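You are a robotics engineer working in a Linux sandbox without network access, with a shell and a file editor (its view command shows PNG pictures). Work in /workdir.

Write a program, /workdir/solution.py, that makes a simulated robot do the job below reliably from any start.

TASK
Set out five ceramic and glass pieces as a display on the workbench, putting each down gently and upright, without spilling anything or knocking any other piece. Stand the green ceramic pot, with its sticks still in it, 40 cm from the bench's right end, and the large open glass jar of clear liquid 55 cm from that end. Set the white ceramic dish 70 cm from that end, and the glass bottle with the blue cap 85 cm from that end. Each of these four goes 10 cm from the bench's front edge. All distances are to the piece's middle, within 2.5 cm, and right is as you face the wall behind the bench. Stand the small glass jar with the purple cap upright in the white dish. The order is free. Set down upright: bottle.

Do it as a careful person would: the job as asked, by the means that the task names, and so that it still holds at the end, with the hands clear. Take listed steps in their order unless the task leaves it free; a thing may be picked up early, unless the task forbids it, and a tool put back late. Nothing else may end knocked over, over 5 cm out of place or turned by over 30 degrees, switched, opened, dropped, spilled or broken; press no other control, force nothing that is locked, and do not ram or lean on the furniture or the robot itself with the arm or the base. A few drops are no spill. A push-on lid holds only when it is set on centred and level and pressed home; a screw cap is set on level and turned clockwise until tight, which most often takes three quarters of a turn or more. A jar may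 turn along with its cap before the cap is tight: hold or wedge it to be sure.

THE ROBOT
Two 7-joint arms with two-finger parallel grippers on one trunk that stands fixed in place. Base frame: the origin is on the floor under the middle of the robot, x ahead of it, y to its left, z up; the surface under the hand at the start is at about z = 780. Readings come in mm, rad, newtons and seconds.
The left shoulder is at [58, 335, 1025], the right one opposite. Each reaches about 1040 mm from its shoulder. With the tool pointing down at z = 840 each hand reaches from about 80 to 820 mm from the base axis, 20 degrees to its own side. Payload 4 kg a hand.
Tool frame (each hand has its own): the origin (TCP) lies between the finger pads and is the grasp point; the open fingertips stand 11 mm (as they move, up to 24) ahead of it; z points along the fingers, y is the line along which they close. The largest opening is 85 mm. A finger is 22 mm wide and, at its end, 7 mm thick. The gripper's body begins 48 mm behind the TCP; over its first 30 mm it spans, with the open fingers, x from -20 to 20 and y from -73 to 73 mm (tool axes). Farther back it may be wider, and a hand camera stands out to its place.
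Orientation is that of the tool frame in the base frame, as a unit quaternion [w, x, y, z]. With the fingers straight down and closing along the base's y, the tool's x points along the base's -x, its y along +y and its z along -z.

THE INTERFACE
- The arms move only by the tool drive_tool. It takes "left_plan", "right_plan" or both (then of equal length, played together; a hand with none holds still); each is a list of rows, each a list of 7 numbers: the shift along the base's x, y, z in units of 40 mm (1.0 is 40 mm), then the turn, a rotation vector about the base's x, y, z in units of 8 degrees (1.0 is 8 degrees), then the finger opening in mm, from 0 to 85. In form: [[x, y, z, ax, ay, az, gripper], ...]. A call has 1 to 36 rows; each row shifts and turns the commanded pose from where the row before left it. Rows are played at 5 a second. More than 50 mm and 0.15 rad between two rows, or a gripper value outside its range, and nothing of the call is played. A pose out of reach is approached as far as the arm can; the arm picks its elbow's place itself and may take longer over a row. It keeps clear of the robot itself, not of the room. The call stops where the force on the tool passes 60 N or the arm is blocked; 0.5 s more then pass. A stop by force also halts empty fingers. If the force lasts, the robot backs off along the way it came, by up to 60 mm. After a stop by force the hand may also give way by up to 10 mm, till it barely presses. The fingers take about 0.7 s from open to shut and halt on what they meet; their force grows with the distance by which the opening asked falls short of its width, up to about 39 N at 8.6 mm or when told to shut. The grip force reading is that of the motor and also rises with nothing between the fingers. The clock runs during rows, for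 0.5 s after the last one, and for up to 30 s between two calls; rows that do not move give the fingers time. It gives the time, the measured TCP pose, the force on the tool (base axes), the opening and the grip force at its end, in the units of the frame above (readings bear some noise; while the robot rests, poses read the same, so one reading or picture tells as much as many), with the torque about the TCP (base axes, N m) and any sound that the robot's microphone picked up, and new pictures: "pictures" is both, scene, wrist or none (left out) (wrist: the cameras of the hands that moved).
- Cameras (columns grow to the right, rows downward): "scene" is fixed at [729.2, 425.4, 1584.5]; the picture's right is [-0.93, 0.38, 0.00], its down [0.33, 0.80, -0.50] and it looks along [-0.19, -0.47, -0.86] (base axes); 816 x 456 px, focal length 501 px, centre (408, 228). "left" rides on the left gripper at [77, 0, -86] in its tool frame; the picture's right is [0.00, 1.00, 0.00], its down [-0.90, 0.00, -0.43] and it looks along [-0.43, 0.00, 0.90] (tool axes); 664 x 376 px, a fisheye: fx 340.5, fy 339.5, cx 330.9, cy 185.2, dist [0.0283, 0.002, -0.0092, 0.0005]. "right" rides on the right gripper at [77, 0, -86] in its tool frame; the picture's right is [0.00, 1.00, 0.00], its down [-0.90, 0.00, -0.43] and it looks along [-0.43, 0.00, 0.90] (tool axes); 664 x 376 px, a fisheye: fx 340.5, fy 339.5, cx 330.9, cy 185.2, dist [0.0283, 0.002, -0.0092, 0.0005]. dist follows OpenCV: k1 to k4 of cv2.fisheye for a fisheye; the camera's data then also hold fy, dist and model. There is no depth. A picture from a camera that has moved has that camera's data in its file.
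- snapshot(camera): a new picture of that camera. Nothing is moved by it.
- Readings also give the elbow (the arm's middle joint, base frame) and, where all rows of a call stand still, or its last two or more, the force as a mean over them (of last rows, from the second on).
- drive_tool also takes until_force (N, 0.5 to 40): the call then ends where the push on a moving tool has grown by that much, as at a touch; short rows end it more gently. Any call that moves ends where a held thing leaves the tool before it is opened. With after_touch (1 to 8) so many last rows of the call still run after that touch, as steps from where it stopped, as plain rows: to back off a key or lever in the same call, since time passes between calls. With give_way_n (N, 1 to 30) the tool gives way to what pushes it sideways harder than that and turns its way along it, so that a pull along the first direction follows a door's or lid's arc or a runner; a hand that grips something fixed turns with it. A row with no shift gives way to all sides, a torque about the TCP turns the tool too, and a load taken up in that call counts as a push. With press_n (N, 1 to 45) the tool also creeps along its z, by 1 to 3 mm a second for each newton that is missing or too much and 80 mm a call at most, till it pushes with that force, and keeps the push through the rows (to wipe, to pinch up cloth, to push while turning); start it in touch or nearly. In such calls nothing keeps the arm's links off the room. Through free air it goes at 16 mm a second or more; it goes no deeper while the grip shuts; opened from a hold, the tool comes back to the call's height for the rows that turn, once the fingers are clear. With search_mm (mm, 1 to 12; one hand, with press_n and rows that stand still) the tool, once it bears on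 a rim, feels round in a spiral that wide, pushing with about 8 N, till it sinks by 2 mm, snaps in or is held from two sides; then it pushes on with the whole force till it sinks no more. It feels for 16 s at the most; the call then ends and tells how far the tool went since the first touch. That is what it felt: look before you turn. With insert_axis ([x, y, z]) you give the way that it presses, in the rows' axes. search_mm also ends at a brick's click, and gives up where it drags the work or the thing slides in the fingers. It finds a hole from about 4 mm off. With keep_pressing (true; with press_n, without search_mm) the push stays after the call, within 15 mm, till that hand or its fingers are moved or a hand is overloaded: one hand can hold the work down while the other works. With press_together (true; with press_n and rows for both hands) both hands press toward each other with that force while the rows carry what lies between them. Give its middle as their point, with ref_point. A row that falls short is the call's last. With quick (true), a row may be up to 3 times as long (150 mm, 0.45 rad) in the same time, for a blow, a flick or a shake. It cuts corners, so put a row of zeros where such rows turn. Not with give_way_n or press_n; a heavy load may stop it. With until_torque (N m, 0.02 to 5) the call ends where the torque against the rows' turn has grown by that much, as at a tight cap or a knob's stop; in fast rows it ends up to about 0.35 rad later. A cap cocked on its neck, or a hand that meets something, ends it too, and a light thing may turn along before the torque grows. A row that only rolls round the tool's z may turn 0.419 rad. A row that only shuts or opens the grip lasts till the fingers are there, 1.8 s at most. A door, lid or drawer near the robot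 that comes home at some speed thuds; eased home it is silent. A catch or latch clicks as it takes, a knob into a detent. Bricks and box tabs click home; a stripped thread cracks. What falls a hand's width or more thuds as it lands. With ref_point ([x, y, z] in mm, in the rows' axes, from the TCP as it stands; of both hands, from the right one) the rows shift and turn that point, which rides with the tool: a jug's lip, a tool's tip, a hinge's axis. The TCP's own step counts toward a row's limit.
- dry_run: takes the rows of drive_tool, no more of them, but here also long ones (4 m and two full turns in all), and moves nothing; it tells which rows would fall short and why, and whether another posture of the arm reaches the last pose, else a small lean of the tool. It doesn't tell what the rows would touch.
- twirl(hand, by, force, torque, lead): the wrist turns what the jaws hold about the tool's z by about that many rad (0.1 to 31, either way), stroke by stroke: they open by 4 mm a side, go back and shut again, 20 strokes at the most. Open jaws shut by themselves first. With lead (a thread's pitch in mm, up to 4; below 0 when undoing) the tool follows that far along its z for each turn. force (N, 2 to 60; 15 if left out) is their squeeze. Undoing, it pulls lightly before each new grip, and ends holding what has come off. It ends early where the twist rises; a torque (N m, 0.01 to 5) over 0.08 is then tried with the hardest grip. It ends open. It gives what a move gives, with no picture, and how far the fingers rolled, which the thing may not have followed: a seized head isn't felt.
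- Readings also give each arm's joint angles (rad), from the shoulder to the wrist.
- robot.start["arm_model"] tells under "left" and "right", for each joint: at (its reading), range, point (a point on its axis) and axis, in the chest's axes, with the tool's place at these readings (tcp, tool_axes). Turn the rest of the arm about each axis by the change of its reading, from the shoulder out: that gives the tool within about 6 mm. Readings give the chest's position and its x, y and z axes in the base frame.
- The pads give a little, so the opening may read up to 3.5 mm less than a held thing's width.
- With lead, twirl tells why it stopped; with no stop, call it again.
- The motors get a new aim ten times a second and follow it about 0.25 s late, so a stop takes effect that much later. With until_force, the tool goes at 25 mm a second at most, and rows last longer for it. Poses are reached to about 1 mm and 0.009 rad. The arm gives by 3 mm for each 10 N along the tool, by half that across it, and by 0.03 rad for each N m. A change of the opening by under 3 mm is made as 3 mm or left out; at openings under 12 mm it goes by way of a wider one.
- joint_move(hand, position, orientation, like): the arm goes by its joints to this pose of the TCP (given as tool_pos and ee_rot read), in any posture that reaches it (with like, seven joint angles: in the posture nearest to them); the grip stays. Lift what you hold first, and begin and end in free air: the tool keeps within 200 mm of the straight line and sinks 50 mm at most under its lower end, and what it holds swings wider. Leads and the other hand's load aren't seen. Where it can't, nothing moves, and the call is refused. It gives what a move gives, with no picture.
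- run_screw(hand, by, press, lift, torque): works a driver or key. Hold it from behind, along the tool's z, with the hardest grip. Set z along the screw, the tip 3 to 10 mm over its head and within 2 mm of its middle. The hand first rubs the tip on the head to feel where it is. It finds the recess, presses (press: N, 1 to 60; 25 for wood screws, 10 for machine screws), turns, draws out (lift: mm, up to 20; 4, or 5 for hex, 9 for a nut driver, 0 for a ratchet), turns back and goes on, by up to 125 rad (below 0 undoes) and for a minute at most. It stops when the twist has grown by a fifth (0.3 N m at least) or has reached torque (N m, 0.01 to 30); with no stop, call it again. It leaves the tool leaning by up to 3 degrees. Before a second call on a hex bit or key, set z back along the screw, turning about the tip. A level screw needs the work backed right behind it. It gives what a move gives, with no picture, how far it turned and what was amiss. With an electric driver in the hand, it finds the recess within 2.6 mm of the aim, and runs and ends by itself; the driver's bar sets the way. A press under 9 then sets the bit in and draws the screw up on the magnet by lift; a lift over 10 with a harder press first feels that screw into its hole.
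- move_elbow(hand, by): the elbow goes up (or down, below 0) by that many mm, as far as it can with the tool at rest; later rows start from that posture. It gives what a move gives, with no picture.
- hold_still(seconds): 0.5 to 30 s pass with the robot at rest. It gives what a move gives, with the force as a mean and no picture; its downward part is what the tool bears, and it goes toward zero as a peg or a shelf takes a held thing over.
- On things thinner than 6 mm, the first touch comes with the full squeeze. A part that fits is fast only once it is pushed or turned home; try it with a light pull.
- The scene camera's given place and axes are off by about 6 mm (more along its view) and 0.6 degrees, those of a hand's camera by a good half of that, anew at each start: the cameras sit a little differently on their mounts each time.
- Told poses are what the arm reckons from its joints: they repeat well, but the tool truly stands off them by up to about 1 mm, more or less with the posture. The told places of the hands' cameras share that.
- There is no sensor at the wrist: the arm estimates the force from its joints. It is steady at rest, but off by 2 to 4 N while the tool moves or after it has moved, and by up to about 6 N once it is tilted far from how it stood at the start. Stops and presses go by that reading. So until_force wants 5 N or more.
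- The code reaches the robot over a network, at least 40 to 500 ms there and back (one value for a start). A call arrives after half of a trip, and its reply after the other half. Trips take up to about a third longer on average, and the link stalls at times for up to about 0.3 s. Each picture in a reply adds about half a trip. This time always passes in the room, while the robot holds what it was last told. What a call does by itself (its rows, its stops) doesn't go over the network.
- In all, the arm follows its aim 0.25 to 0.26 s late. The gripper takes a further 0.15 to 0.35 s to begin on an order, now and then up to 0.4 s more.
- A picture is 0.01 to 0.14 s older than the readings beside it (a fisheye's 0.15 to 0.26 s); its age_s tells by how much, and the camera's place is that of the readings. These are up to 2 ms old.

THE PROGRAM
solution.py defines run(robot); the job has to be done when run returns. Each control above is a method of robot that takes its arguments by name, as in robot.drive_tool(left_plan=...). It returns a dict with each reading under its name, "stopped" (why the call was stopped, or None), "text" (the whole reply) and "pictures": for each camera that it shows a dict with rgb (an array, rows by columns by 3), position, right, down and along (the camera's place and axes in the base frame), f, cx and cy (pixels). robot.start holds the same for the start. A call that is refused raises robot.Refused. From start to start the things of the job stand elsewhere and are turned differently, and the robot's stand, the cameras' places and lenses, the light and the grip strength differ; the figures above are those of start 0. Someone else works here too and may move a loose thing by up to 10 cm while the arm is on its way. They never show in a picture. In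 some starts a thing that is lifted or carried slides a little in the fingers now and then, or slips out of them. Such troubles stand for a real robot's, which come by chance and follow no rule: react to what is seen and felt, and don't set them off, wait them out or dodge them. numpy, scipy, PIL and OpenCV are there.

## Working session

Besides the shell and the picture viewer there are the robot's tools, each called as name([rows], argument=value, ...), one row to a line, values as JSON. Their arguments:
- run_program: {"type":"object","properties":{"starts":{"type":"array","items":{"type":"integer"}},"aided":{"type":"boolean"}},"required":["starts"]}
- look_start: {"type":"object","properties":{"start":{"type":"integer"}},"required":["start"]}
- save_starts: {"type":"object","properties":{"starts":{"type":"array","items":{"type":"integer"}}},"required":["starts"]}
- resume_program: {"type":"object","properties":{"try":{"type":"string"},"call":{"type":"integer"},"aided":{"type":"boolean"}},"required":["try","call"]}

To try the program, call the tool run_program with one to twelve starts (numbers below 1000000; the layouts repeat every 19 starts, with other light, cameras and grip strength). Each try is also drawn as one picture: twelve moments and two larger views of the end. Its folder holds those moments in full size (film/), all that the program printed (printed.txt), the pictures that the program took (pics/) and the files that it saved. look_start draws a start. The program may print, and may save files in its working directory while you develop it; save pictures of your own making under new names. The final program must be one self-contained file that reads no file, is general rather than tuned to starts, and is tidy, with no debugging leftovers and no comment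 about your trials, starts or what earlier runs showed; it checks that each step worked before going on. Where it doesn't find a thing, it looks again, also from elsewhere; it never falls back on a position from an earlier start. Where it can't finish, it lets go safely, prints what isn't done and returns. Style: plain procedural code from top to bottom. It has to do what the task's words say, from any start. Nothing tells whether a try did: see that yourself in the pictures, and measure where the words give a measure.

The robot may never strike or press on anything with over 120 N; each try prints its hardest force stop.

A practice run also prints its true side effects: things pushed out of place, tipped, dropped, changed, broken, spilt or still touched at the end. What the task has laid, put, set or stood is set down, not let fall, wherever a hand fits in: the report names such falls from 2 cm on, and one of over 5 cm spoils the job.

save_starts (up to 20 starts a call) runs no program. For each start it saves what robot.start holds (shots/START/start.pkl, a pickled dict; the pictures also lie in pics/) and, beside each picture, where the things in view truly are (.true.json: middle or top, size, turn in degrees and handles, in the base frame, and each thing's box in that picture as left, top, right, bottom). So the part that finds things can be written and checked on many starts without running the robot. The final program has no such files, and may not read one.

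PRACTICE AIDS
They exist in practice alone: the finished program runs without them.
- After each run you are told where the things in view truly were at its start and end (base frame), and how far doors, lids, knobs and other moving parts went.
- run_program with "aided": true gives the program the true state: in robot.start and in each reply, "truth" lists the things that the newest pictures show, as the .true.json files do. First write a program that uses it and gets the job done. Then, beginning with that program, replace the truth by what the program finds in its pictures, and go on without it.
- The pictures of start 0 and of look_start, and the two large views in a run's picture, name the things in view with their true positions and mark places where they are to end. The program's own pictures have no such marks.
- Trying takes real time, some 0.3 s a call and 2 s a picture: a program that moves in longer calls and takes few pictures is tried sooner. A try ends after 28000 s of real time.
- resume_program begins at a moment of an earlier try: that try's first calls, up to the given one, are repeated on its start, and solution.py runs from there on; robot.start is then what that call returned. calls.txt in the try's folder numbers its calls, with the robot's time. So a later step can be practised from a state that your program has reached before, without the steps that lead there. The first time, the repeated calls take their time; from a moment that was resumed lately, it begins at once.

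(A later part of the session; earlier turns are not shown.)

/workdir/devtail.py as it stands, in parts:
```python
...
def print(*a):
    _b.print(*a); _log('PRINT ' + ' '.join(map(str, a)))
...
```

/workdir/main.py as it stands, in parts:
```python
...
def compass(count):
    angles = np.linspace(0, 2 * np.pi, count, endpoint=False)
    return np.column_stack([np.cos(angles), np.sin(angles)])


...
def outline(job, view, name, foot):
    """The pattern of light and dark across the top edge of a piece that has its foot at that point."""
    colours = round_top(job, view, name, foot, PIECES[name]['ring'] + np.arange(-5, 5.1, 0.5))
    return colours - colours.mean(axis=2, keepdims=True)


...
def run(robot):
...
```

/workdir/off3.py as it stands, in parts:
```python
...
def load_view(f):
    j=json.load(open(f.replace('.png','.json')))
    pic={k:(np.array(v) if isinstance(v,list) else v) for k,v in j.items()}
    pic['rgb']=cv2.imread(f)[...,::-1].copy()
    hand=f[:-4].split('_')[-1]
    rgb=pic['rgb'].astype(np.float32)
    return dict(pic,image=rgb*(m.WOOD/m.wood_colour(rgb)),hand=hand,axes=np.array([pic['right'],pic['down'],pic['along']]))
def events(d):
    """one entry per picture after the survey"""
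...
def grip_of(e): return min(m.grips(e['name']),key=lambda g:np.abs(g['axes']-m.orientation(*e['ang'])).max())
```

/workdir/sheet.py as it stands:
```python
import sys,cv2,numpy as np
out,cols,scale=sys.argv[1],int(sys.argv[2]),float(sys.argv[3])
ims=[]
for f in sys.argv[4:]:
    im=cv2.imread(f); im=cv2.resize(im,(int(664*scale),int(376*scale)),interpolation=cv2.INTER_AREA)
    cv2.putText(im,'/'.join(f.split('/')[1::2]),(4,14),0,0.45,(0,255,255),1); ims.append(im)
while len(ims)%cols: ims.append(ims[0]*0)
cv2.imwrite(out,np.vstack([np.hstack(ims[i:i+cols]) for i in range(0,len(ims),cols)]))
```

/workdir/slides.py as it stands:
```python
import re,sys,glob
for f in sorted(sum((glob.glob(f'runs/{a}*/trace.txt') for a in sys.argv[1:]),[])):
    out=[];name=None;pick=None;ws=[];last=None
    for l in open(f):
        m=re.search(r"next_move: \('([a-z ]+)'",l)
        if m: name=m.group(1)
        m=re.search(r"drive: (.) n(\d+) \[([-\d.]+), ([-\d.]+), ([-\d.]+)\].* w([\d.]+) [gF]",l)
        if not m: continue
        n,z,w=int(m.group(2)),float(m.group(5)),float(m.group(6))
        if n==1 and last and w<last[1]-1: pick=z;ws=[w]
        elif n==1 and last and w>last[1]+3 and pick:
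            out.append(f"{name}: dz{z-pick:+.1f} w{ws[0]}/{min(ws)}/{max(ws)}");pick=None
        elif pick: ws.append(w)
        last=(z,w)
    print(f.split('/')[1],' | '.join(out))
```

```bash
cd /workdir && python3 slides.py 011 && for s in 69 72; do echo "=== $s"; grep -B7 -A9 "^PRINT The dish was lost" runs/011_start$s/trace.txt | grep -v take_view | cut -c1-230; done; echo; grep -h -B1 -A0 "come_down: .* False" runs/011*/trace.txt | cut -c1-150; grep -h "has_slid: .* True" runs/011*/trace.txt
```

```text
011_start69 pot: dz+0.6 w64.7/64.7/64.7 | jar: dz+0.6 w64.1/64.1/64.1 | dish: dz+0.1 w5.6/5.6/5.6 | bottle: dz-0.1 w46.5/46.5/46.5 | small jar: dz+4.1 w42.0/42.0/42.0
011_start70 pot: dz+0.4 w66.0/66.0/66.0 | jar: dz+0.3 w63.7/63.7/63.7 | dish: dz-0.1 w5.3/5.3/5.3 | bottle: dz-0.1 w45.3/45.3/45.3 | small jar: dz+4.0 w40.5/40.5/40.5
011_start71 pot: dz+0.5 w66.0/66.0/66.0 | jar: dz+0.1 w63.6/63.6/63.6 | dish: dz+0.0 w3.9/3.9/3.9 | bottle: dz+14.7 w46.8/45.6/46.8 | bottle: dz-0.2 w46.5/46.5/46.5 | small jar: dz+3.9 w42.0/42.0/42.0
011_start72 pot: dz+0.3 w64.8/64.8/64.8 | jar: dz+0.3 w64.0/64.0/64.0 | dish: dz+0.0 w5.5/5.5/5.5 | bottle: dz-0.3 w46.4/46.4/46.4 | small jar: dz+4.5 w40.4/40.4/40.4
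011_start73 pot: dz+0.1 w66.1/66.1/66.1 | jar: dz-0.1 w63.2/63.2/63.2 | dish: dz+0.0 w4.3/4.3/4.3 | bottle: dz+0.1 w45.2/45.2/45.2 | small jar: dz+3.8 w40.3/40.3/40.3
011_start74 jar: dz+0.2 w63.2/63.2/63.2 | pot: dz+0.3 w66.0/66.0/66.0 | dish: dz+0.2 w3.7/3.7/3.7 | bottle: dz-0.2 w46.5/46.5/46.5 | small jar: dz+3.6 w41.9/41.9/41.9
011_start75 pot: dz+0.2 w64.7/64.7/64.7 | jar: dz+0.6 w62.4/62.4/62.4 | dish: dz-0.2 w5.2/5.2/5.2 | bottle: dz-0.1 w46.8/46.8/46.8 | small jar: dz+4.1 w40.4/40.4/40.4
011_start76 pot: dz+0.1 w66.0/66.0/66.0 | jar: dz+0.4 w63.2/63.2/63.2 | dish: dz-0.3 w4.8/4.8/4.8 | bottle: dz+0.2 w46.8/46.8/46.8 | small jar: dz+4.0 w42.0/42.0/42.0
011_start77 pot: dz+0.1 w66.0/66.0/66.0 | jar: dz+0.2 w62.6/62.6/62.6 | dish: dz+0.2 w4.4/4.4/4.4 | bottle: dz+0.1 w45.2/45.2/45.2 | small jar: dz+3.8 w40.5/40.5/40.5
011_start78 pot: dz+0.2 w65.9/65.9/65.9 | jar: dz+0.1 w63.2/63.2/63.2 | dish: dz-0.2 w5.2/5.2/5.2 | bottle: dz+1.0 w46.4/45.1/46.4 | small jar: dz+4.0 w42.0/42.0/42.0
011_start79 pot: dz+4.5 w66.0/66.0/66.0 | jar: dz+0.5 w63.5/63.5/63.5 | dish: dz-0.2 w5.6/5.6/5.6 | bottle: dz-0.4 w46.8/46.8/46.8 | small jar: dz+5.6 w41.9/41.9/41.9
011_start80 pot: dz+0.2 w66.0/66.0/66.0 | jar: dz-0.2 w63.5/63.5/63.5 | dish: dz-0.4 w4.0/4.0/4.0 | bottle: dz+0.1 w46.0/46.0/46.0 | small jar: dz+4.0 w42.0/42.0/42.0
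=== 69
[ 168.2] drive: l n5 [675.0, 143.0, 831.6] y-45 l-0 r11 w5.6 g25.3 F[0.5, 1.5, -1.0] M[-0.25, 0.17, -0.11]   
[ 168.2] has_slid: dish False [0.94, 0.86, 0.67, 0.53, 0.41, 0.34, 0.25, 0.18, 0.06, -0.04, -0.16]
[ 170.8] drive: l n8 [632.0, 90.0, 831.1] y-45 l0 r11 w5.6 g25.5 F[0.4, 2.1, -0.7] M[-0.26, 0.22, 0.05]   
[ 170.8] has_slid: dish False [0.94, 0.84, 0.65, 0.5, 0.38, 0.3, 0.21, 0.14, 0.03, -0.08, -0.19]
[ 173.4] drive: l n8 [588.3, 36.2, 831.3] y-45 l-0 r11 w0.0 g19.9 F[-0.5, 1.9, -0.4] M[-0.22, -0.04, 0.13]  stopped in row 8 (left hand): the held thing left the tool; the comman 
PRINT The dish was lost or stopped on the way.
[ 175.8] drive: l n8 [588.1, 35.9, 891.6] y-45 l0 r11 w0.0 g20.0 F[1.3, 0.1, 0.4] M[-0.07, 0.17, -0.04]   
[ 178.1] drive: l n8 [588.4, 35.2, 980.1] y-45 l0 r11 w0.0 g19.8 F[1.1, 3.0, -1.6] M[-0.24, 0.23, -0.02]   
[ 181.0] drive: l n11 [583.8, 72.5, 980.2] y0 l25 r0 w85.1 g0.0 F[-0.4, 2.6, -0.5] M[-0.29, 0.0, -0.14]   
[ 181.0] notice: l jar[578.8, -129.0] f779.1 s1.00 a43; dish[631.8, 81.1] f780.3 s1.00 a3; small jar[700.4, 280.0] f784.1 s0.97 a41;
[ 181.0] next_move: ('dish', array([579.72999867,  19.35889198]))
[ 183.0] drive: l n4 [539.4, 19.2, 980.8] y0 l25 r-0 w85.1 g0.1 F[-0.7, 2.4, 0.0] M[-0.31, -0.01, -0.14]   
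[ 183.0] notice: l jar[579.6, -129.3] f780.4 s0.99 a34; dish[632.2, 80.5] f779.9 s1.00 a16;
=== 72
[ 150.6] drive: r n1 [547.9, 5.0, 817.2] y-45 l-0 r11 w9.2 g0.1 F[-0.4, 0.1, 2.5] M[-0.21, -0.06, 0.08]   
[ 151.8] drive: r n1 [548.4, 6.2, 817.2] y-45 l-0 r11 w5.2 g19.7 F[1.2, -1.7, 2.2] M[0.08, 0.12, 0.08]   
[ 153.8] drive: r n5 [547.5, 5.3, 832.0] y-45 l-0 r11 w5.2 g19.0 F[1.0, 0.5, -1.3] M[-0.2, 0.15, -0.09]   
[ 153.8] has_slid: dish False [0.97, 0.81, 0.58, 0.39, 0.27, 0.19, 0.12, 0.04, 0.01, -0.07, -0.09]
[ 155.7] drive: r n6 [572.6, -29.9, 831.8] y-45 l0 r11 w0.0 g16.2 F[-0.5, 1.5, -0.9] M[-0.37, -0.08, -0.05]  stopped in row 6 (right hand): the held thing left the tool; the comma 
PRINT The dish was lost or stopped on the way.
[ 158.0] drive: r n8 [572.4, -29.4, 891.9] y-45 l0 r11 w0.0 g16.2 F[0.0, 1.4, 0.6] M[-0.4, -0.1, -0.24]   
[ 160.3] drive: r n8 [572.2, -30.1, 982.1] y-45 l0 r11 w0.0 g16.4 F[1.1, 1.0, -0.8] M[-0.32, -0.05, -0.06]   
[ 163.1] drive: r n11 [568.2, 5.2, 981.2] y-0 l25 r-0 w85.2 g0.0 F[-0.1, 0.3, 0.2] M[-0.17, -0.11, 0.07]   
[ 163.1] notice: r jar[634.2, -179.3] f780.4 s1.00 a39; dish[597.8, 21.0] f780.3 s1.00 a3;
[ 163.1] next_move: ('dish', array([631.90701867, -29.5317888 ]))
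[ 164.9] drive: r n3 [591.0, -29.1, 981.9] y-0 l25 r0 w85.2 g0.1 F[-1.4, 0.3, 0.8] M[-0.24, -0.14, 0.04]   
[ 164.9] notice: r jar[634.0, -179.2] f780.5 s0.98 a33; dish[597.6, 20.8] f780.2 s1.00 a11;

PRINT The dish is no longer under the hand.
[ 178.1] come_down: dish False [0.96, -0.11]
--
PRINT The dish is no longer under the hand.
[ 130.4] come_down: dish False [0.98, -0.25]
--
PRINT The dish is no longer under the hand.
[ 151.6] come_down: dish False [0.99, 0.86, 0.81, 0.62, 0.46]
--
PRINT The dish is no longer under the hand.
[ 172.8] come_down: dish False [0.93, -0.11]
[ 224.9] has_slid: bottle True [0.41, 0.46, 0.38, 0.31, 0.31, 0.38, 0.46, 0.53, 0.63, 0.69, 0.72]
```

```bash
cd /workdir && for s in 70 71 78; do echo "=== $s"; grep -B4 -A9 "^PRINT The dish is no longer" runs/011_start$s/trace.txt | grep -v "take_view\|PRINT\|next_move" | cut -c1-170; done
```

```text
=== 70
[ 175.1] drive: r n3 [529.2, 27.7, 871.5] y-45 l0 r11 w23.2 g0.0 F[1.2, -3.1, 0.7] M[0.51, 0.19, 0.06] {'until_force': 6}  
[ 178.1] drive: r n7 [529.8, 26.6, 853.7] y-45 l-0 r11 w23.2 g0.2 F[0.2, -3.2, 0.5] M[0.51, -0.03, 0.11] {'until_force': 6}  
[ 178.1] come_down: dish False [0.96, -0.11]
[ 181.9] drive: r n11 [529.6, 26.4, 981.9] y-45 l-0 r11 w23.7 g0.0 F[-0.4, -2.5, -0.3] M[0.45, -0.21, -0.17]   
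[ 185.1] drive: r n11 [541.4, -77.9, 982.1] y-0 l25 r-0 w85.1 g0.1 F[0.1, -3.2, 0.1] M[0.55, -0.07, 0.12]   
[ 185.1] notice: r jar[580.3, -226.7] f778.2 s0.97 a32; dish[598.8, -11.1] f779.7 s1.00 a14;
[ 187.8] drive: r n4 [558.9, -11.1, 980.9] y0 l25 r-0 w85.1 g0.0 F[-1.8, -0.5, -1.4] M[0.22, -0.51, -0.1]   
[ 187.8] notice: r jar[580.5, -226.0] f777.4 s1.00 a43; dish[598.8, -10.6] f780.4 s1.00 a1; small jar[699.7, 179.1] f786.5 s1.00 a41;
=== 71
[ 128.6] drive: r n3 [517.5, 12.1, 870.3] y-45 l-0 r11 w23.7 g0.1 F[0.1, 0.7, -0.8] M[-0.08, 0.08, -0.16] {'until_force': 6}  
[ 130.4] drive: r n6 [517.5, 12.9, 856.2] y-45 l-0 r11 w23.7 g0.1 F[0.7, 0.2, -0.6] M[0.21, -0.05, -0.23] {'until_force': 6}  
[ 130.4] come_down: dish False [0.98, -0.25]
[ 133.3] drive: r n11 [517.3, 12.8, 980.5] y-45 l-0 r11 w23.7 g0.0 F[1.0, 0.3, 0.9] M[0.0, 0.31, -0.04]   
[ 136.1] drive: r n11 [540.8, -29.2, 980.1] y0 l25 r0 w85.2 g0.0 F[1.8, 0.4, 1.0] M[-0.24, 0.4, -0.38]   
[ 136.1] notice: r jar[581.5, -179.9] f779.5 s0.98 a34; dish[637.0, 0.6] f779.8 s1.00 a14;
[ 137.6] drive: r n4 [597.0, -0.3, 979.8] y0 l25 r0 w85.2 g0.1 F[1.1, -0.3, 1.1] M[-0.05, 0.23, -0.23]   
[ 137.6] notice: r jar[581.7, -179.7] f778.5 s1.00 a40; dish[637.1, 0.5] f778.9 s1.00 a1; small jar[698.2, 228.8] f788.2 s0.99 a43;
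--
[ 149.7] drive: r n5 [602.5, -35.1, 829.5] y-45 l-0 r11 w23.7 g0.0 F[0.8, 0.1, 0.0] M[0.13, 0.19, -0.36] {'until_force': 6}  
[ 151.6] drive: r n6 [602.6, -35.1, 815.5] y-45 l0 r11 w23.7 g0.0 F[2.1, 1.0, 0.0] M[-0.13, 0.35, -0.06] {'until_force': 6}  
[ 151.6] come_down: dish False [0.99, 0.86, 0.81, 0.62, 0.46]
[ 155.1] drive: r n14 [602.0, -35.1, 979.9] y-45 l0 r11 w23.7 g0.0 F[1.6, 0.7, -0.9] M[0.04, 0.29, -0.09]   
[ 157.8] drive: r n11 [541.5, -29.9, 980.1] y0 l25 r0 w84.9 g0.0 F[0.2, -0.5, 0.4] M[-0.01, 0.06, 0.12]   
[ 157.8] notice: r jar[581.3, -179.9] f779.4 s0.99 a34; dish[636.8, 0.7] f779.5 s1.00 a14;
[ 159.4] drive: r n4 [596.6, 0.2, 980.1] y-0 l25 r0 w84.9 g0.0 F[-0.1, -0.2, 0.2] M[-0.17, 0.12, -0.1]   
[ 159.4] notice: r jar[581.4, -179.4] f778.0 s1.00 a40; dish[636.7, 0.4] f778.7 s1.00 a2; small jar[697.8, 228.3] f786.3 s1.00 a43;
=== 78
[ 170.1] drive: l n3 [543.4, 196.6, 870.5] y-45 l-0 r11 w22.9 g0.0 F[-2.6, 0.8, 0.5] M[-0.03, -0.26, 0.03] {'until_force': 6}  
[ 172.8] drive: l n7 [542.9, 196.2, 852.3] y-45 l0 r11 w22.9 g0.2 F[-2.6, 0.5, -0.2] M[-0.01, -0.35, 0.06] {'until_force': 6}  
[ 172.8] come_down: dish False [0.93, -0.11]
[ 176.4] drive: l n11 [543.1, 196.2, 981.3] y-45 l0 r11 w23.1 g0.1 F[-1.3, 1.2, -0.5] M[-0.07, 0.02, -0.05]   
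[ 179.5] drive: l n11 [542.1, 19.4, 979.9] y0 l25 r0 w85.3 g0.0 F[-2.0, -1.3, -0.6] M[0.24, -0.15, 0.11]   
[ 179.5] notice: l jar[583.2, -129.7] f778.0 s0.98 a34; dish[571.2, 160.6] f779.2 s1.00 a27;
[ 182.2] drive: l n6 [531.2, 161.2, 980.5] y-0 l25 r-0 w85.3 g0.1 F[-1.8, -0.1, -0.2] M[0.05, -0.19, 0.03]   
[ 182.2] notice: l dish[571.4, 161.6] f779.9 s1.00 a2; small jar[700.7, 278.4] f783.0 s1.00 a36;
```

```bash
cd /workdir && python3 - <<'EOF'
from off3 import *
job,ev=events('runs/011_start71')
L=open('runs/011_start71/trace.txt').read().splitlines()
fs=[]
for e in ev:
    nxt=' '.join(L[e['line']+1:e['line']+3])
    if 'no longer' in nxt or 'has_slid: bottle True' in nxt: 
        i=ev.index(e); fs+=[ev[i-1]['f'],e['f']]
print(fs)
import subprocess; subprocess.run(['python3','sheet.py','pics/s.png','2','0.9',*fs])
EOF
grep -B9 -A8 "has_slid: bottle True" runs/011_start71/trace.txt | grep -v take_view| cut -c1-170; for s in 69 72 79; do grep -h "drive: . n1 " runs/011_start$s/trace.txt | grep -o "w[0-9.]* g[0-9.]*" | awk '{g=substr($2,2); if (g>5) printf "%s ", $0}'; echo; done
```

```text
['runs/011_start71/pics/117_right.png', 'runs/011_start71/pics/119_right.png', 'runs/011_start71/pics/138_right.png', 'runs/011_start71/pics/140_right.png', 'runs/011_start71/pics/202_left.png', 'runs/011_start71/pics/204_left.png']
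[ 217.5] come_down: bottle True [0.93, 0.92, 0.93, 0.92, 0.93, 0.91]
[ 218.9] drive: l n1 [674.5, 385.2, 835.1] y0 l21 r-0 w53.1 g0.1 F[-0.1, -0.2, 0.0] M[0.18, -0.02, 0.02]   
[ 220.7] drive: l n1 [674.3, 385.4, 835.3] y0 l22 r-0 w46.8 g21.5 F[-1.2, 0.1, -0.2] M[0.15, -0.18, 0.02]   
[ 222.3] drive: l n5 [675.3, 385.8, 851.3] y0 l22 r-0 w46.8 g21.6 F[-0.7, -1.2, -1.4] M[0.27, -0.23, -0.07]   
[ 222.3] has_slid: bottle False [0.98, 0.8, 0.64, 0.52, 0.44, 0.38, 0.3, 0.26, 0.23, 0.19, 0.13]
[ 224.9] drive: l n7 [658.4, 333.0, 850.1] y-0 l22 r0 w45.9 g21.6 F[0.3, 0.4, 1.4] M[0.02, 0.08, -0.07]   
[ 224.9] has_slid: bottle True [0.41, 0.46, 0.38, 0.31, 0.31, 0.38, 0.46, 0.53, 0.63, 0.69, 0.72]
PRINT The bottle has slid in the fingers; setting it down.
[ 226.8] drive: l n30 [658.5, 333.1, 850.1] y-0 l22 r0 w45.6 g21.6 F[0.0, 0.3, 1.8] M[0.04, 0.02, -0.06] {'until_force': 5} stopped in row 6 (left hand): the force on the
[ 228.0] drive: l n1 [658.5, 333.1, 850.0] y-0 l22 r0 w61.2 g0.1 F[0.4, 0.5, 1.2] M[0.05, 0.02, -0.06]   
[ 230.1] drive: l n8 [658.5, 332.5, 910.9] y-0 l22 r0 w61.2 g0.1 F[1.1, -1.1, 0.5] M[0.29, 0.04, -0.03]   
[ 232.1] drive: l n7 [658.7, 332.2, 979.0] y-0 l22 r0 w61.2 g0.1 F[0.2, -0.9, 1.0] M[0.23, -0.03, -0.03]   
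[ 233.2] drive: l n3 [618.3, 333.5, 979.2] y0 l25 r0 w85.2 g0.0 F[0.4, -0.4, 1.4] M[0.16, 0.01, -0.08]   
[ 233.2] notice: l bottle[662.8, 332.8] f781.5 s1.00 a3; small jar[699.6, 228.6] f783.5 s0.99 a24;
```

View /workdir/pics/s.png

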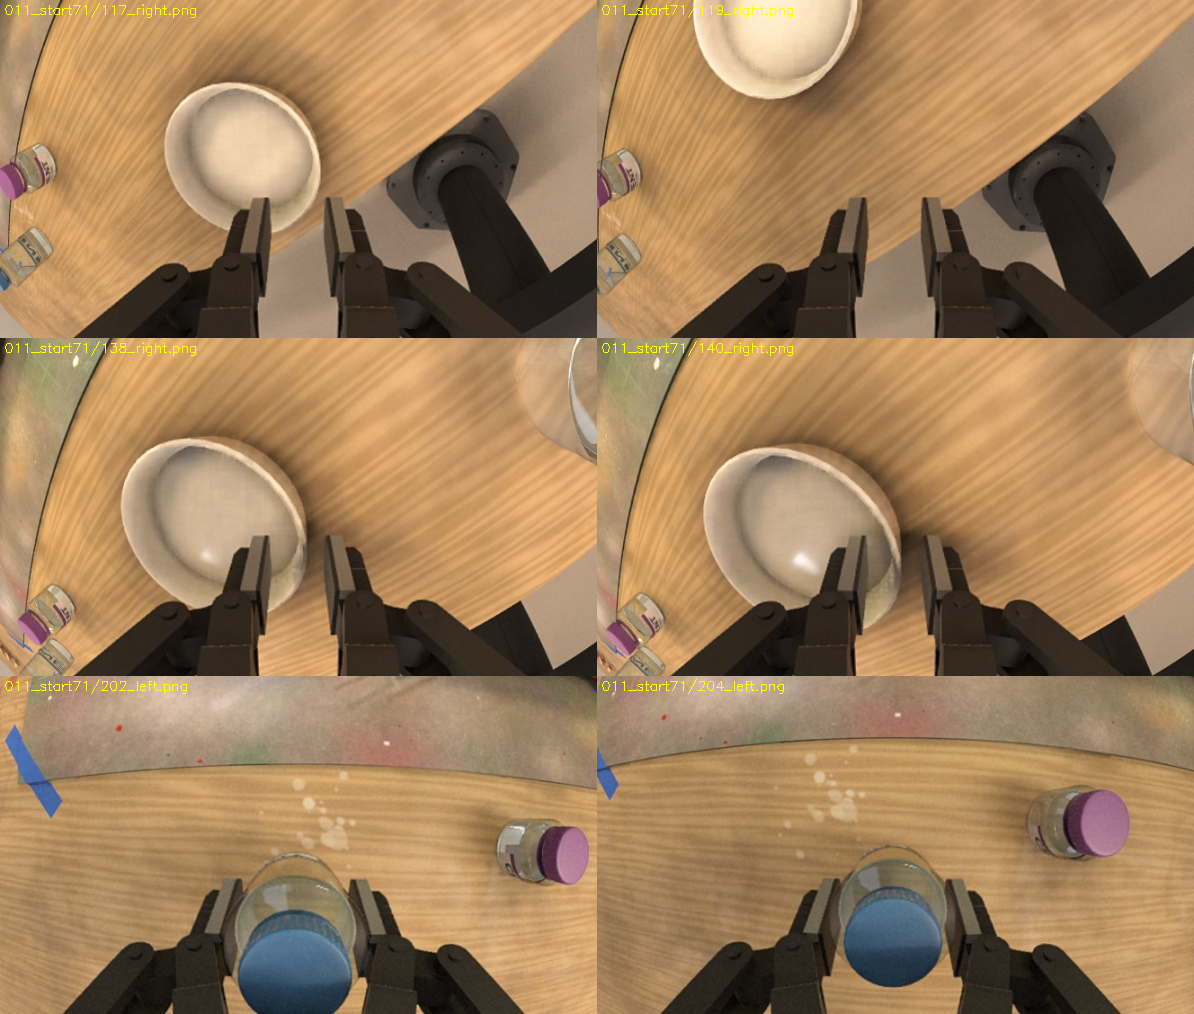

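```bash
cd /workdir && for d in runs/011_start*; do grep -h "drive: . n1 " $d/trace.txt | grep -o "w[0-9.]* g[0-9.]*" | awk '{g=substr($2,2)+0; if (g>5) printf "%s ", $0}'; echo; done; cat > off6.py <<'EOF'
from off3 import *
import warnings; warnings.simplefilter('ignore')
from multiprocessing import Pool
def rays(a,b,stat):
    r=(a*b).sum(axis=(0,2))/np.sqrt((a*a).sum(axis=(0,2))*(b*b).sum(axis=(0,2)))
    r=r[np.isfinite(r)]
    return stat(r) if len(r)>9 else 0
M={'all':m.likeness,'mean':lambda a,b:rays(a,b,np.mean),'median':lambda a,b:rays(a,b,np.median)}
def work(d):
    out=[]
    job,ev=events(d); L=open(d+'/trace.txt').read().splitlines()
    for a,b in zip(ev,ev[1:]):
        if b['down']:
            foot=b['p']-grip_of(b)['offset']; foot[2]=780
            o=m.outline(job,load_view(a['f']),b['name'],foot); v=load_view(b['f'])
            O=[[m.outline(job,v,b['name'],foot+[*(r*w),0]) for w in m.compass(8 if r else 1)] for r in (0,4,8,15,30)]
            alarm='no longer' in ' '.join(L[b['line']+1:b['line']+3])
            out.append((b['name'],alarm,b['f'],{k:[max(f(o,x) for x in xs) for xs in O] for k,f in M.items()}))
    return out
if __name__=='__main__':
    R=sum(Pool(4).map(work,sorted(glob.glob('runs/01[01]_start*'))),[])
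    for n,al,f,s in R:
        if al: print(f,{k:round(v[0],2) for k,v in s.items()})
    for k in M:
        for name in m.PIECES:
            s=np.array([r[3][k] for r in R if r[0]==name and not r[1]]); print(k,name,len(s),'same min',np.sort(s[:,0])[:3].round(2),'displaced max',s.max(0)[1:].round(2))
EOF
nproc; python3 off6.py
```

```text
w64.7 g26.9 w64.1 g27.1 w5.6 g25.0 w5.6 g25.7 w46.5 g26.6 w42.0 g26.6 
w66.0 g29.2 w63.7 g28.6 w5.3 g27.7 w45.3 g29.1 w40.5 g28.5 
w66.0 g22.0 w63.6 g21.8 w3.9 g19.1 w46.8 g21.5 w46.5 g21.5 w42.0 g22.4 
w64.8 g21.3 w64.0 g20.9 w5.2 g19.7 w5.5 g19.7 w46.4 g20.8 w40.4 g20.6 
w66.1 g31.3 w63.2 g31.9 w4.3 g29.3 w45.2 g31.7 w40.3 g31.3 
w63.2 g32.1 w66.0 g32.8 w3.7 g28.7 w46.5 g32.5 w41.9 g32.7 
w64.7 g27.4 w62.4 g28.2 w5.2 g26.3 w46.8 g28.1 w40.4 g27.5 
w66.0 g19.7 w63.2 g19.7 w4.8 g18.0 w46.8 g20.3 w42.0 g19.9 
w66.0 g37.8 w62.6 g37.9 w4.4 g34.8 w45.2 g37.5 w40.5 g37.4 
w65.9 g29.5 w63.2 g29.8 w5.2 g27.9 w46.4 g29.4 w42.0 g29.3 
w66.0 g23.7 w63.5 g24.1 w5.6 g22.2 w46.8 g23.5 w41.9 g23.5 
w66.0 g38.2 w63.5 g38.1 w4.0 g35.4 w46.0 g38.2 w42.0 g38.9 
2
runs/011_start70/pics/125_right.png {'all': np.float64(-0.15), 'mean': np.float32(-0.13), 'median': np.float32(-0.17)}
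runs/011_start71/pics/119_right.png {'all': np.float64(-0.24), 'mean': np.float32(-0.1), 'median': np.float32(-0.19)}
runs/011_start71/pics/140_right.png {'all': np.float64(0.46), 'mean': np.float32(0.46), 'median': np.float32(0.52)}
runs/011_start78/pics/126_left.png {'all': np.float64(-0.12), 'mean': np.float32(-0.35), 'median': np.float32(-0.47)}
all pot 75 same min [0.8 0.8 0.8] displaced max [0.74 0.59 0.56 0.52]
all jar 75 same min [0.72 0.74 0.76] displaced max [0.23 0.22 0.18 0.24]
all dish 90 same min [0.62 0.67 0.67] displaced max [0.65 0.48 0.46 0.37]
all bottle 96 same min [0.82 0.87 0.88] displaced max [0.75 0.6  0.61 0.34]
all small jar 80 same min [0.87 0.87 0.87] displaced max [0.73 0.62 0.48 0.21]
mean pot 75 same min [0.66 0.67 0.69] displaced max [0.82 0.76 0.65 0.64]
mean jar 75 same min [0.73 0.78 0.79] displaced max [0.15 0.16 0.15 0.18]
mean dish 90 same min [0.59 0.7  0.71] displaced max [0.62 0.36 0.32 0.25]
mean bottle 96 same min [0.78 0.85 0.87] displaced max [0.74 0.56 0.67 0.37]
mean small jar 80 same min [0.86 0.87 0.87] displaced max [0.68 0.56 0.45 0.18]
median pot 75 same min [0.88 0.9  0.92] displaced max [0.88 0.86 0.82 0.78]
median jar 75 same min [0.75 0.8  0.81] displaced max [0.1  0.12 0.2  0.23]
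median dish 90 same min [0.63 0.92 0.92] displaced max [0.7  0.59 0.58 0.51]
median bottle 96 same min [0.87 0.87 0.89] displaced max [0.77 0.61 0.68 0.4 ]
median small jar 80 same min [0.88 0.89 0.91] displaced max [0.68 0.62 0.51 0.3 ]
```

```bash
cd /workdir && wc -l main.py && sed -n 1,400p main.py
```

```text
760 main.py
"""Set out five ceramic and glass pieces in a row along the front of the workbench.

The hand cameras look straight down. Each piece is known by the circle at its top, and the bench by
where its wood ends. Pieces are carried just clear of the bench, round the others, and lowered until
they touch. Lengths are in mm, angles in degrees, places in the base frame.
"""
import cv2
import numpy as np
from scipy import ndimage, optimize, stats
from scipy.spatial.transform import Rotation

# radius, height: the body. ring: radius of the circle seen at its top. cap: depth of a coloured cap.
# width: what the jaws read when they hold it. grip: height at which they hold it.
PIECES = {
    'pot': dict(radius=33, height=85, ring=29.7, cap=0, width=66, grip=62),
    'jar': dict(radius=32, height=86, ring=27.8, cap=0, width=64, grip=60),
    'dish': dict(radius=50, height=25, ring=50.3, cap=0, width=4, grip=12),
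    'bottle': dict(radius=24, height=96, ring=14.9, cap=12, width=47, grip=56),
    'small jar': dict(radius=21, height=56, ring=16.6, cap=12, width=42, grip=34),
}
FROM_RIGHT_END = {'pot': 400, 'jar': 550, 'dish': 700, 'bottle': 850}
FROM_FRONT_EDGE = 100
CLOSE_ENOUGH = 12
DISH_FLOOR, DISH_WALL_RADIUS, DISH_WALL_SLOPE = 4, 45.2, 11
STICK_HEIGHT = 135

SIDE = {'left': 1, 'right': -1}
SHOULDER = np.array([58.0, 335.0, 1025.0])
UPPER_ARM, FOREARM, WRIST_TO_TCP = 421, 314, 309
ELBOW_UP = [0, 0.2, 0, 1.7, 0, 0.8, 0]
FINGER_MARKS = np.array([[-10, -43.5, 11], [11, -44, 6.9], [-10, 43.5, 11], [11, 44, 6.9]])

BENCH_TOP_ABOUT = 780.0
SURVEY_HEIGHT, TRAVEL_HEIGHT, CARRY_HEIGHT, OVER_RIM_HEIGHT = 290, 200, 15, 36
SURVEY_STOPS = {'right': (-600, -350, -150), 'left': (600, 430, 240, 50)}
WOOD = np.array([200, 160, 105], np.float32)
UP = np.array([0.0, 0.0, 1.0])


# ---------------------------------------------------------------- moving

def orientation(yaw=0, lean=25, roll=0):
    """Fingers down with the camera on the far side. At a lean of 25 the camera looks straight down."""
    return Rotation.from_euler('ZYX', [yaw, -lean, roll + 180], degrees=True).as_matrix()


def tool_pose(job, hand):
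    turn = Rotation.from_quat(np.roll(job['readings'][hand + '_ee_rot'], -1))
    return np.array(job['readings'][hand + '_tool_pos'], float), turn.as_matrix()


def drive(job, hand, rows, **options):
    reply = job['robot'].drive_tool(**{hand + '_plan': np.asarray(rows, float).tolist()}, **options)
    job['readings'].update(reply)
    return reply['stopped']


def move(job, hand, target, axes=None, speed=220, **options):
    """Go along a straight line, easing in and out. True if the tool got there."""
    position, now = tool_pose(job, hand)
    axes = now if axes is None else axes
    shift = np.asarray(target) - position
    turn = Rotation.from_matrix(axes @ now.T).as_rotvec(degrees=True)
    seconds = 1.5 * max(np.linalg.norm(shift) / speed, np.linalg.norm(turn) / 38)
    time = np.linspace(0, 1, int(np.clip(5 * seconds + 3, 4, 37)))
    rows = [[*(part * shift / 40), *(part * turn / 8), job['opening'][hand]]
            for part in np.diff(3 * time ** 2 - 2 * time ** 3)]
    stopped = drive(job, hand, rows, **options)
    position, now = tool_pose(job, hand)
    askew = np.degrees(Rotation.from_matrix(axes @ now.T).magnitude())
    return not stopped and np.linalg.norm(position - target) < 4 and askew < 2.5


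def move_to_height(job, hand, height, **options):
    """Go straight up or down till the TCP is that far above the bench."""
    x, y, _ = tool_pose(job, hand)[0]
    return move(job, hand, [x, y, job['top'] + height], **options)


def set_opening(job, hand, width):
    job['opening'][hand] = width
    drive(job, hand, [[0, 0, 0, 0, 0, 0, width]])


def park(job, hand):
    """Bring the hand high up to its own side, elbow up and fingers open."""
    if hand in job['parked']:
        return
    if tool_pose(job, hand)[0][2] < job['top'] + TRAVEL_HEIGHT - 5:
        move_to_height(job, hand, TRAVEL_HEIGHT, speed=100)
    job['opening'][hand] = 85
    place = [530.0, 450.0 * SIDE[hand], job['top'] + SURVEY_HEIGHT]
    turn = np.roll(Rotation.from_matrix(orientation()).as_quat(), 1).tolist()
    try:
        job['readings'].update(job['robot'].joint_move(hand=hand, position=place, orientation=turn, like=ELBOW_UP))
    except job['robot'].Refused:
        move(job, hand, place, orientation())
    job['parked'].add(hand)


def travel(job, hand, target, axes, opening=85):
    """Take the empty hand to a place above all the pieces, with the other hand out of the way."""
    park(job, 'left' if hand == 'right' else 'right')
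    job['parked'].discard(hand)
    if tool_pose(job, hand)[0][2] < job['top'] + TRAVEL_HEIGHT - 5:
        move_to_height(job, hand, TRAVEL_HEIGHT, speed=100)
    job['opening'][hand] = opening
    return move(job, hand, target, axes)


# ---------------------------------------------------------------- pictures

def wood_colour(rgb):
    """The commonest colour among the warmest parts of a picture."""
    pixels = rgb[::4, ::4].reshape(-1, 3) + 1
    pixels = pixels[pixels.sum(axis=1) > 120]
    hue = np.log(pixels[:, :2] / pixels[:, 1:])
    warmth = hue.sum(axis=1)
    low, high = np.percentile(warmth, [75, 90])
    off = np.linalg.norm(hue - np.median(hue[(warmth >= low) & (warmth <= high)], axis=0), axis=1)
    return np.median(pixels[off <= off.min() + 0.1], axis=0)


def take_view(job, hand):
    """A picture of the hand's camera, with its colours scaled so that the bench always looks alike."""
    picture = job['robot'].snapshot(camera=hand)['pictures'][hand]
    rgb = picture['rgb'].astype(np.float32)
    return dict(picture, image=rgb * (WOOD / wood_colour(rgb)), hand=hand, tool=tool_pose(job, hand),
                axes=np.array([picture['right'], picture['down'], picture['along']]))


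def eye(job, view):
    return view['position'] + job['mount'][view['hand']] @ view['axes']


def project(job, view, points):
    local = (points - eye(job, view)) @ view['axes'].T
    aside = np.hypot(local[..., 0], local[..., 1]) + 1e-9
    angle = np.minimum(np.arctan2(aside, local[..., 2]), 1.4)
    bent = angle * np.polyval([*view['dist'][::-1], 1.0], angle ** 2) / aside
    return view['cx'] - 0.5 + view['f'] * bent * local[..., 0], view['cy'] - 0.5 + view['fy'] * bent * local[..., 1]


def colours_at(job, view, places, level):
    """Logarithms of red, green and blue at a 2-D array of places on a level; NaN outside the picture."""
    points = np.dstack([places, np.broadcast_to(level, places.shape[:2])])
    u, v = (part.astype(np.float32) for part in project(job, view, points))
    seen = cv2.remap(view['image'], u, v, cv2.INTER_LINEAR, borderValue=(np.nan,) * 3)
    return np.ascontiguousarray(np.log(seen + 8).transpose(2, 0, 1))


def lattice(origin, first, first_steps, second, second_steps):
    return origin + np.multiply.outer(first_steps, first)[:, None] + np.multiply.outer(second_steps, second)


def compass(count):
    angles = np.linspace(0, 2 * np.pi, count, endpoint=False)
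    return np.column_stack([np.cos(angles), np.sin(angles)])


def calibrate(job, hand, views):
    """Find how the camera sits on its mount from the tops and inner corners of the open fingertips."""
    red = np.median([view['image'][200:285, :, 0] for view in views], axis=0)
    red = cv2.resize(red, None, fx=4, fy=4)
    seen = []
    for first, innermost in ((150, np.max), (374, np.min)):
        patch = red[:, 4 * first:4 * (first + 140)]
        labels, count = ndimage.label(patch < 0.62 * np.median(patch[:60]))
        if count == 0:
            return False
        rows, columns = np.nonzero(labels == 1 + np.bincount(labels.ravel())[1:].argmax())
        seen += [first + (innermost(columns) - 1.5) / 4, 200 + (rows.min() - 1.5) / 4]
    position, axes = views[0]['tool']

    def misfit(shift):
        u, v = project({'mount': {hand: shift}}, views[0], position + FINGER_MARKS @ axes.T)
        return np.array([u[0], v[1], u[2], v[3]]) - seen

    fit = optimize.least_squares(misfit, np.zeros(3))
    if np.abs(fit.fun).max() > 3 or np.linalg.norm(fit.x) > 16:
        return False
    job['mount'][hand] = fit.x
    return True


# ---------------------------------------------------------------- finding the bench

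def wood_begins(job, view, places):
    """For each line of places 1 mm apart, the first one where grey floor gives way to wood."""
    red, _, blue = colours_at(job, view, places, job['top'])
    warmth = np.where(red > np.log(95), red - blue, np.nan)
    windows = np.lib.stride_tricks.sliding_window_view(warmth, 16, axis=1)
    floor, wood = windows[..., :6].max(axis=2), windows[..., 10:].min(axis=2)
    step = np.nan_to_num(np.where((floor < 0.38) & (wood > 0.45), wood - floor, 0)) > 0.15
    return np.array([line[np.argmax(hits) + 9] for line, hits in zip(places, step) if hits.any()]).reshape(-1, 2)


def find_front_edge(job, views):
    points = np.vstack([wood_begins(job, view, lattice(eye(job, view)[:2], [0, 1], np.arange(-250, 251, 10),
                                                       [1, 0], np.arange(-260, 160))) for view in views])
    if len(points) < 12:
        return False
    slope, x = stats.siegelslopes(points[:, 0], points[:, 1])
    if np.mean(np.abs(x + slope * points[:, 1] - points[:, 0]) < 5) < 0.5:
        return False
    job['leftward'] = np.array([slope, 1]) / np.hypot(slope, 1)
    job['inward'] = np.array([1, -slope]) / np.hypot(slope, 1)
    job['front'] = np.array([x, 0.0])
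    return True


def find_right_end(job, view):
    below = (eye(job, view)[:2] - job['front']) @ job['leftward']
    points = wood_begins(job, view, lattice(job['front'], job['inward'], np.arange(20, 260, 6),
                                            job['leftward'], below + np.arange(-300, 250)))
    along = (points - job['front']) @ job['leftward']
    if len(along) < 15 or np.sum(np.abs(along - np.median(along)) < 4) < 15:
        return False
    job['corner'] = job['front'] + np.median(along) * job['leftward']
    return True


def depth(job, places):
    """How far places lie behind the bench's front edge."""
    return (places - job['front']) @ job['inward']


def survey_view(job, hand, y, behind_edge=110):
    x, y = job['front'] + behind_edge * job['inward'] + y * job['leftward']
    travel(job, hand, [x, y, job['top'] + SURVEY_HEIGHT], orientation())
    return take_view(job, hand)


def survey(job):
    """Find the front edge, the cameras' mounts, the bench's height and right end, and the pieces."""
    for x, y in ((530, -330), (620, -200), (480, -450), (700, -330)):
        travel(job, 'right', [x, y, job['top'] + SURVEY_HEIGHT], orientation())
        if find_front_edge(job, [take_view(job, 'right')]):
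            break
    else:
        return False
    views = []
    for hand, stops in SURVEY_STOPS.items():
        row = [survey_view(job, hand, y) for y in stops]
        if not calibrate(job, hand, row):
            calibrate(job, hand, [survey_view(job, hand, y - 40, 140) for y in stops])
        views += row
    sightings = [sighting for view in views for sighting in notice(job, view).values()]
    if len(sightings) >= 3:
        job['top'] = float(np.median([sighting['foot'] for sighting in sightings]))
    return find_front_edge(job, views) and (
        any(find_right_end(job, view) for view in views[:2])
        or any(find_right_end(job, survey_view(job, 'right', y, 80)) for y in (-720, -480, -820)))


# ---------------------------------------------------------------- finding the pieces

def ring_evidence(name, at):
    """How much the colours across a circle look like the top of a piece; 1 or more is sure.

    at(step) gives the logarithms of red, green and blue that far outside the circle.
    """
    if name == 'pot':  # a green rim round a darker inside
        red, green, _ = at(1.5)
        inside = np.maximum(at(-2)[1], at(-6)[1])
        return np.minimum.reduce([green - inside, 6 * (green - red + 0.14), np.log(165) - inside]) / 0.2
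    if name == 'jar':  # the glass rim shows as a thin dark line
        return (np.minimum(np.minimum(at(-3)[1], at(3)[1]), np.log(175)) - at(0)[1]) / 0.2
    inside, outside = at(-2.5), at(2.5)
    if name == 'dish':  # white against anything else
        return np.minimum(inside[2] - outside[2], 3 * (inside[2] - np.log(125))) / 0.3
    if name == 'bottle':  # blue
        tint, around = (blue - red for red, _, blue in (inside, outside))
    else:  # purple
        tint, around = (np.minimum(red, blue) - green for red, green, blue in (inside, outside))
    return np.minimum(tint - around, 4 * tint) / 0.5


def ring_candidates(job, view, name):
    """The two places under the camera where the piece's circle fits best."""
    piece, step = PIECES[name], 1.5
    margin = int((piece['ring'] + 5) / step) + 1
    below = job['front'] + ((eye(job, view)[:2] - job['front']) @ job['leftward']) * job['leftward']
    places = lattice(below, job['inward'], step * np.arange(-margin, 240 + margin),
                     job['leftward'], step * np.arange(-200 - margin, 200 + margin))
    colours = colours_at(job, view, places, job['top'] + piece['height'] - piece['cap'] / 2)
    places = places[margin:-margin, margin:-margin]
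    score = np.zeros(places.shape[:2], np.float32)
    for way in compass(32):
        def at(outward):
            row, column = margin + np.rint((piece['ring'] + outward) / step * way).astype(int)
            return colours[:, row:row + score.shape[0], column:column + score.shape[1]]
        score += np.fmin(np.fmax(ring_evidence(name, at), 0), 1) / 32
    found = []
    while len(found) < 2 and score.max() > 0.45:
        found.append(places[np.unravel_index(score.argmax(), score.shape)])
        score[np.linalg.norm(places - found[-1], axis=2) < 20] = 0
    return found


def round_top(job, view, name, foot, radii):
    """Colours on circles round the top of a piece; where the side of its cap is seen, round the cap's lower edge."""
    piece, ways = PIECES[name], compass(90)
    side_seen = ways @ (eye(job, view) - foot)[:2] > piece['ring']
    level = foot[2] + piece['height'] - piece['cap'] * side_seen
    return colours_at(job, view, foot[:2] + ways[:, None] * radii[:, None], level[:, None])


def fit_ring(job, view, name, place):
    """Fit the piece's circle near a guess. Its size tells how high the piece's foot is."""
    piece, ways, camera = PIECES[name], compass(90), eye(job, view)
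    radii = piece['ring'] + np.arange(-4, 4.1, 0.2)
    for _ in range(3):
        foot = np.append(place, job['top'])
        evidence = np.nan_to_num(ring_evidence(name, lambda outward: round_top(job, view, name, foot, radii + outward)))
        peak = evidence.max(axis=1)
        weight = np.maximum(evidence - 0.6 * peak[:, None], 0) + 1e-9
        reach, clear = weight @ radii / weight.sum(axis=1), peak > 0.4
        if clear.sum() < 20:
            return None
        fit = optimize.least_squares(lambda circle: (ways @ circle[:2] + circle[2] - reach)[clear],
                                     [0, 0, piece['ring']], loss='cauchy', f_scale=0.5)
        place = place + fit.x[:2]
    scale, below = piece['ring'] / fit.x[2], camera[2] - job['top'] - piece['height']
    return dict(place=place, scale=scale, foot=job['top'] + (1 - scale) * below,
                share=np.sum(np.abs(fit.fun) < 1.2) / len(ways),
                slant=np.degrees(np.arctan2(np.linalg.norm(place - camera[:2]), below)))


def outline(job, view, name, foot):
    """The pattern of light and dark across the top edge of a piece that has its foot at that point."""
    colours = round_top(job, view, name, foot, PIECES[name]['ring'] + np.arange(-5, 5.1, 0.5))
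    return colours - colours.mean(axis=2, keepdims=True)


def likeness(first, second):
    both = np.isfinite(first + second)
    return np.corrcoef(first[both], second[both])[0, 1] if both.mean() > 0.1 else 0.0


def spot(job, view, name):
    """Where a view shows the piece standing upright, or None."""
    fits = [fit_ring(job, view, name, place) for place in ring_candidates(job, view, name)]
    enough = 0.6 if name == 'pot' else 0.7
    fits = [fit for fit in fits if fit and fit['share'] > enough and abs(fit['scale'] - 1) < 0.07 and fit['slant'] < 45]
    return max(fits, key=lambda fit: fit['share'], default=None)


def find_sticks(job, view, place):
    """The ways in which sticks lean out of the pot: there wood covers its green rim."""
    ways = compass(72)
    red, green, _ = colours_at(job, view, (place + 31 * ways)[None], job['top'] + PIECES['pot']['height'])[:, 0]
    return ways[(red - green > 0.14) & (red > np.log(110))]


def notice(job, view, held=None):
    """Bring what is known of the pieces up to date with a view, and return what it shows."""
    sightings = {name: spot(job, view, name) for name in PIECES if name != held}
    sightings = {name: sighting for name, sighting in sightings.items() if sighting}
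    for name, sighting in sightings.items():
        job['places'][name] = sighting['place']
        if name == 'pot' and sighting['slant'] < 30:
            job['sticks'] = find_sticks(job, view, sighting['place'])
    return sightings


def look_over(job, place):
    """Look down on a place with the nearer hand."""
    hand = 'left' if place[1] > 0 else 'right'
    if hand in job['parked'] and abs(place[1]) < 120:
        hand = next(iter(set(SIDE) - job['parked']), hand)
    travel(job, hand, [min(place[0] - 40, 740), place[1], job['top'] + TRAVEL_HEIGHT], orientation())
    return notice(job, take_view(job, hand))


def inspect(job, name):
    """Look at a piece where it was last seen, and forget that place if it is not there."""
    sighting = look_over(job, job['places'][name]).get(name)
    if sighting is None:
        del job['places'][name]
    elif sighting['slant'] < 10 and name != 'small jar':
        job['feet'].append(sighting['foot'])
        job['top'] = float(np.median(job['feet']))
    return sighting


def search(job):
    """Look for missing pieces from several rows of viewpoints."""
    for behind_edge, aside in ((60, 90), (170, 0), (110, -60)):
        for hand, stops in SURVEY_STOPS.items():
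            for y in stops:
                if len(job['places']) == len(PIECES):
                    return
                notice(job, survey_view(job, hand, y - aside * SIDE[hand], behind_edge))


# ---------------------------------------------------------------- planning

def goal(job, name):
    if name == 'small jar':
```

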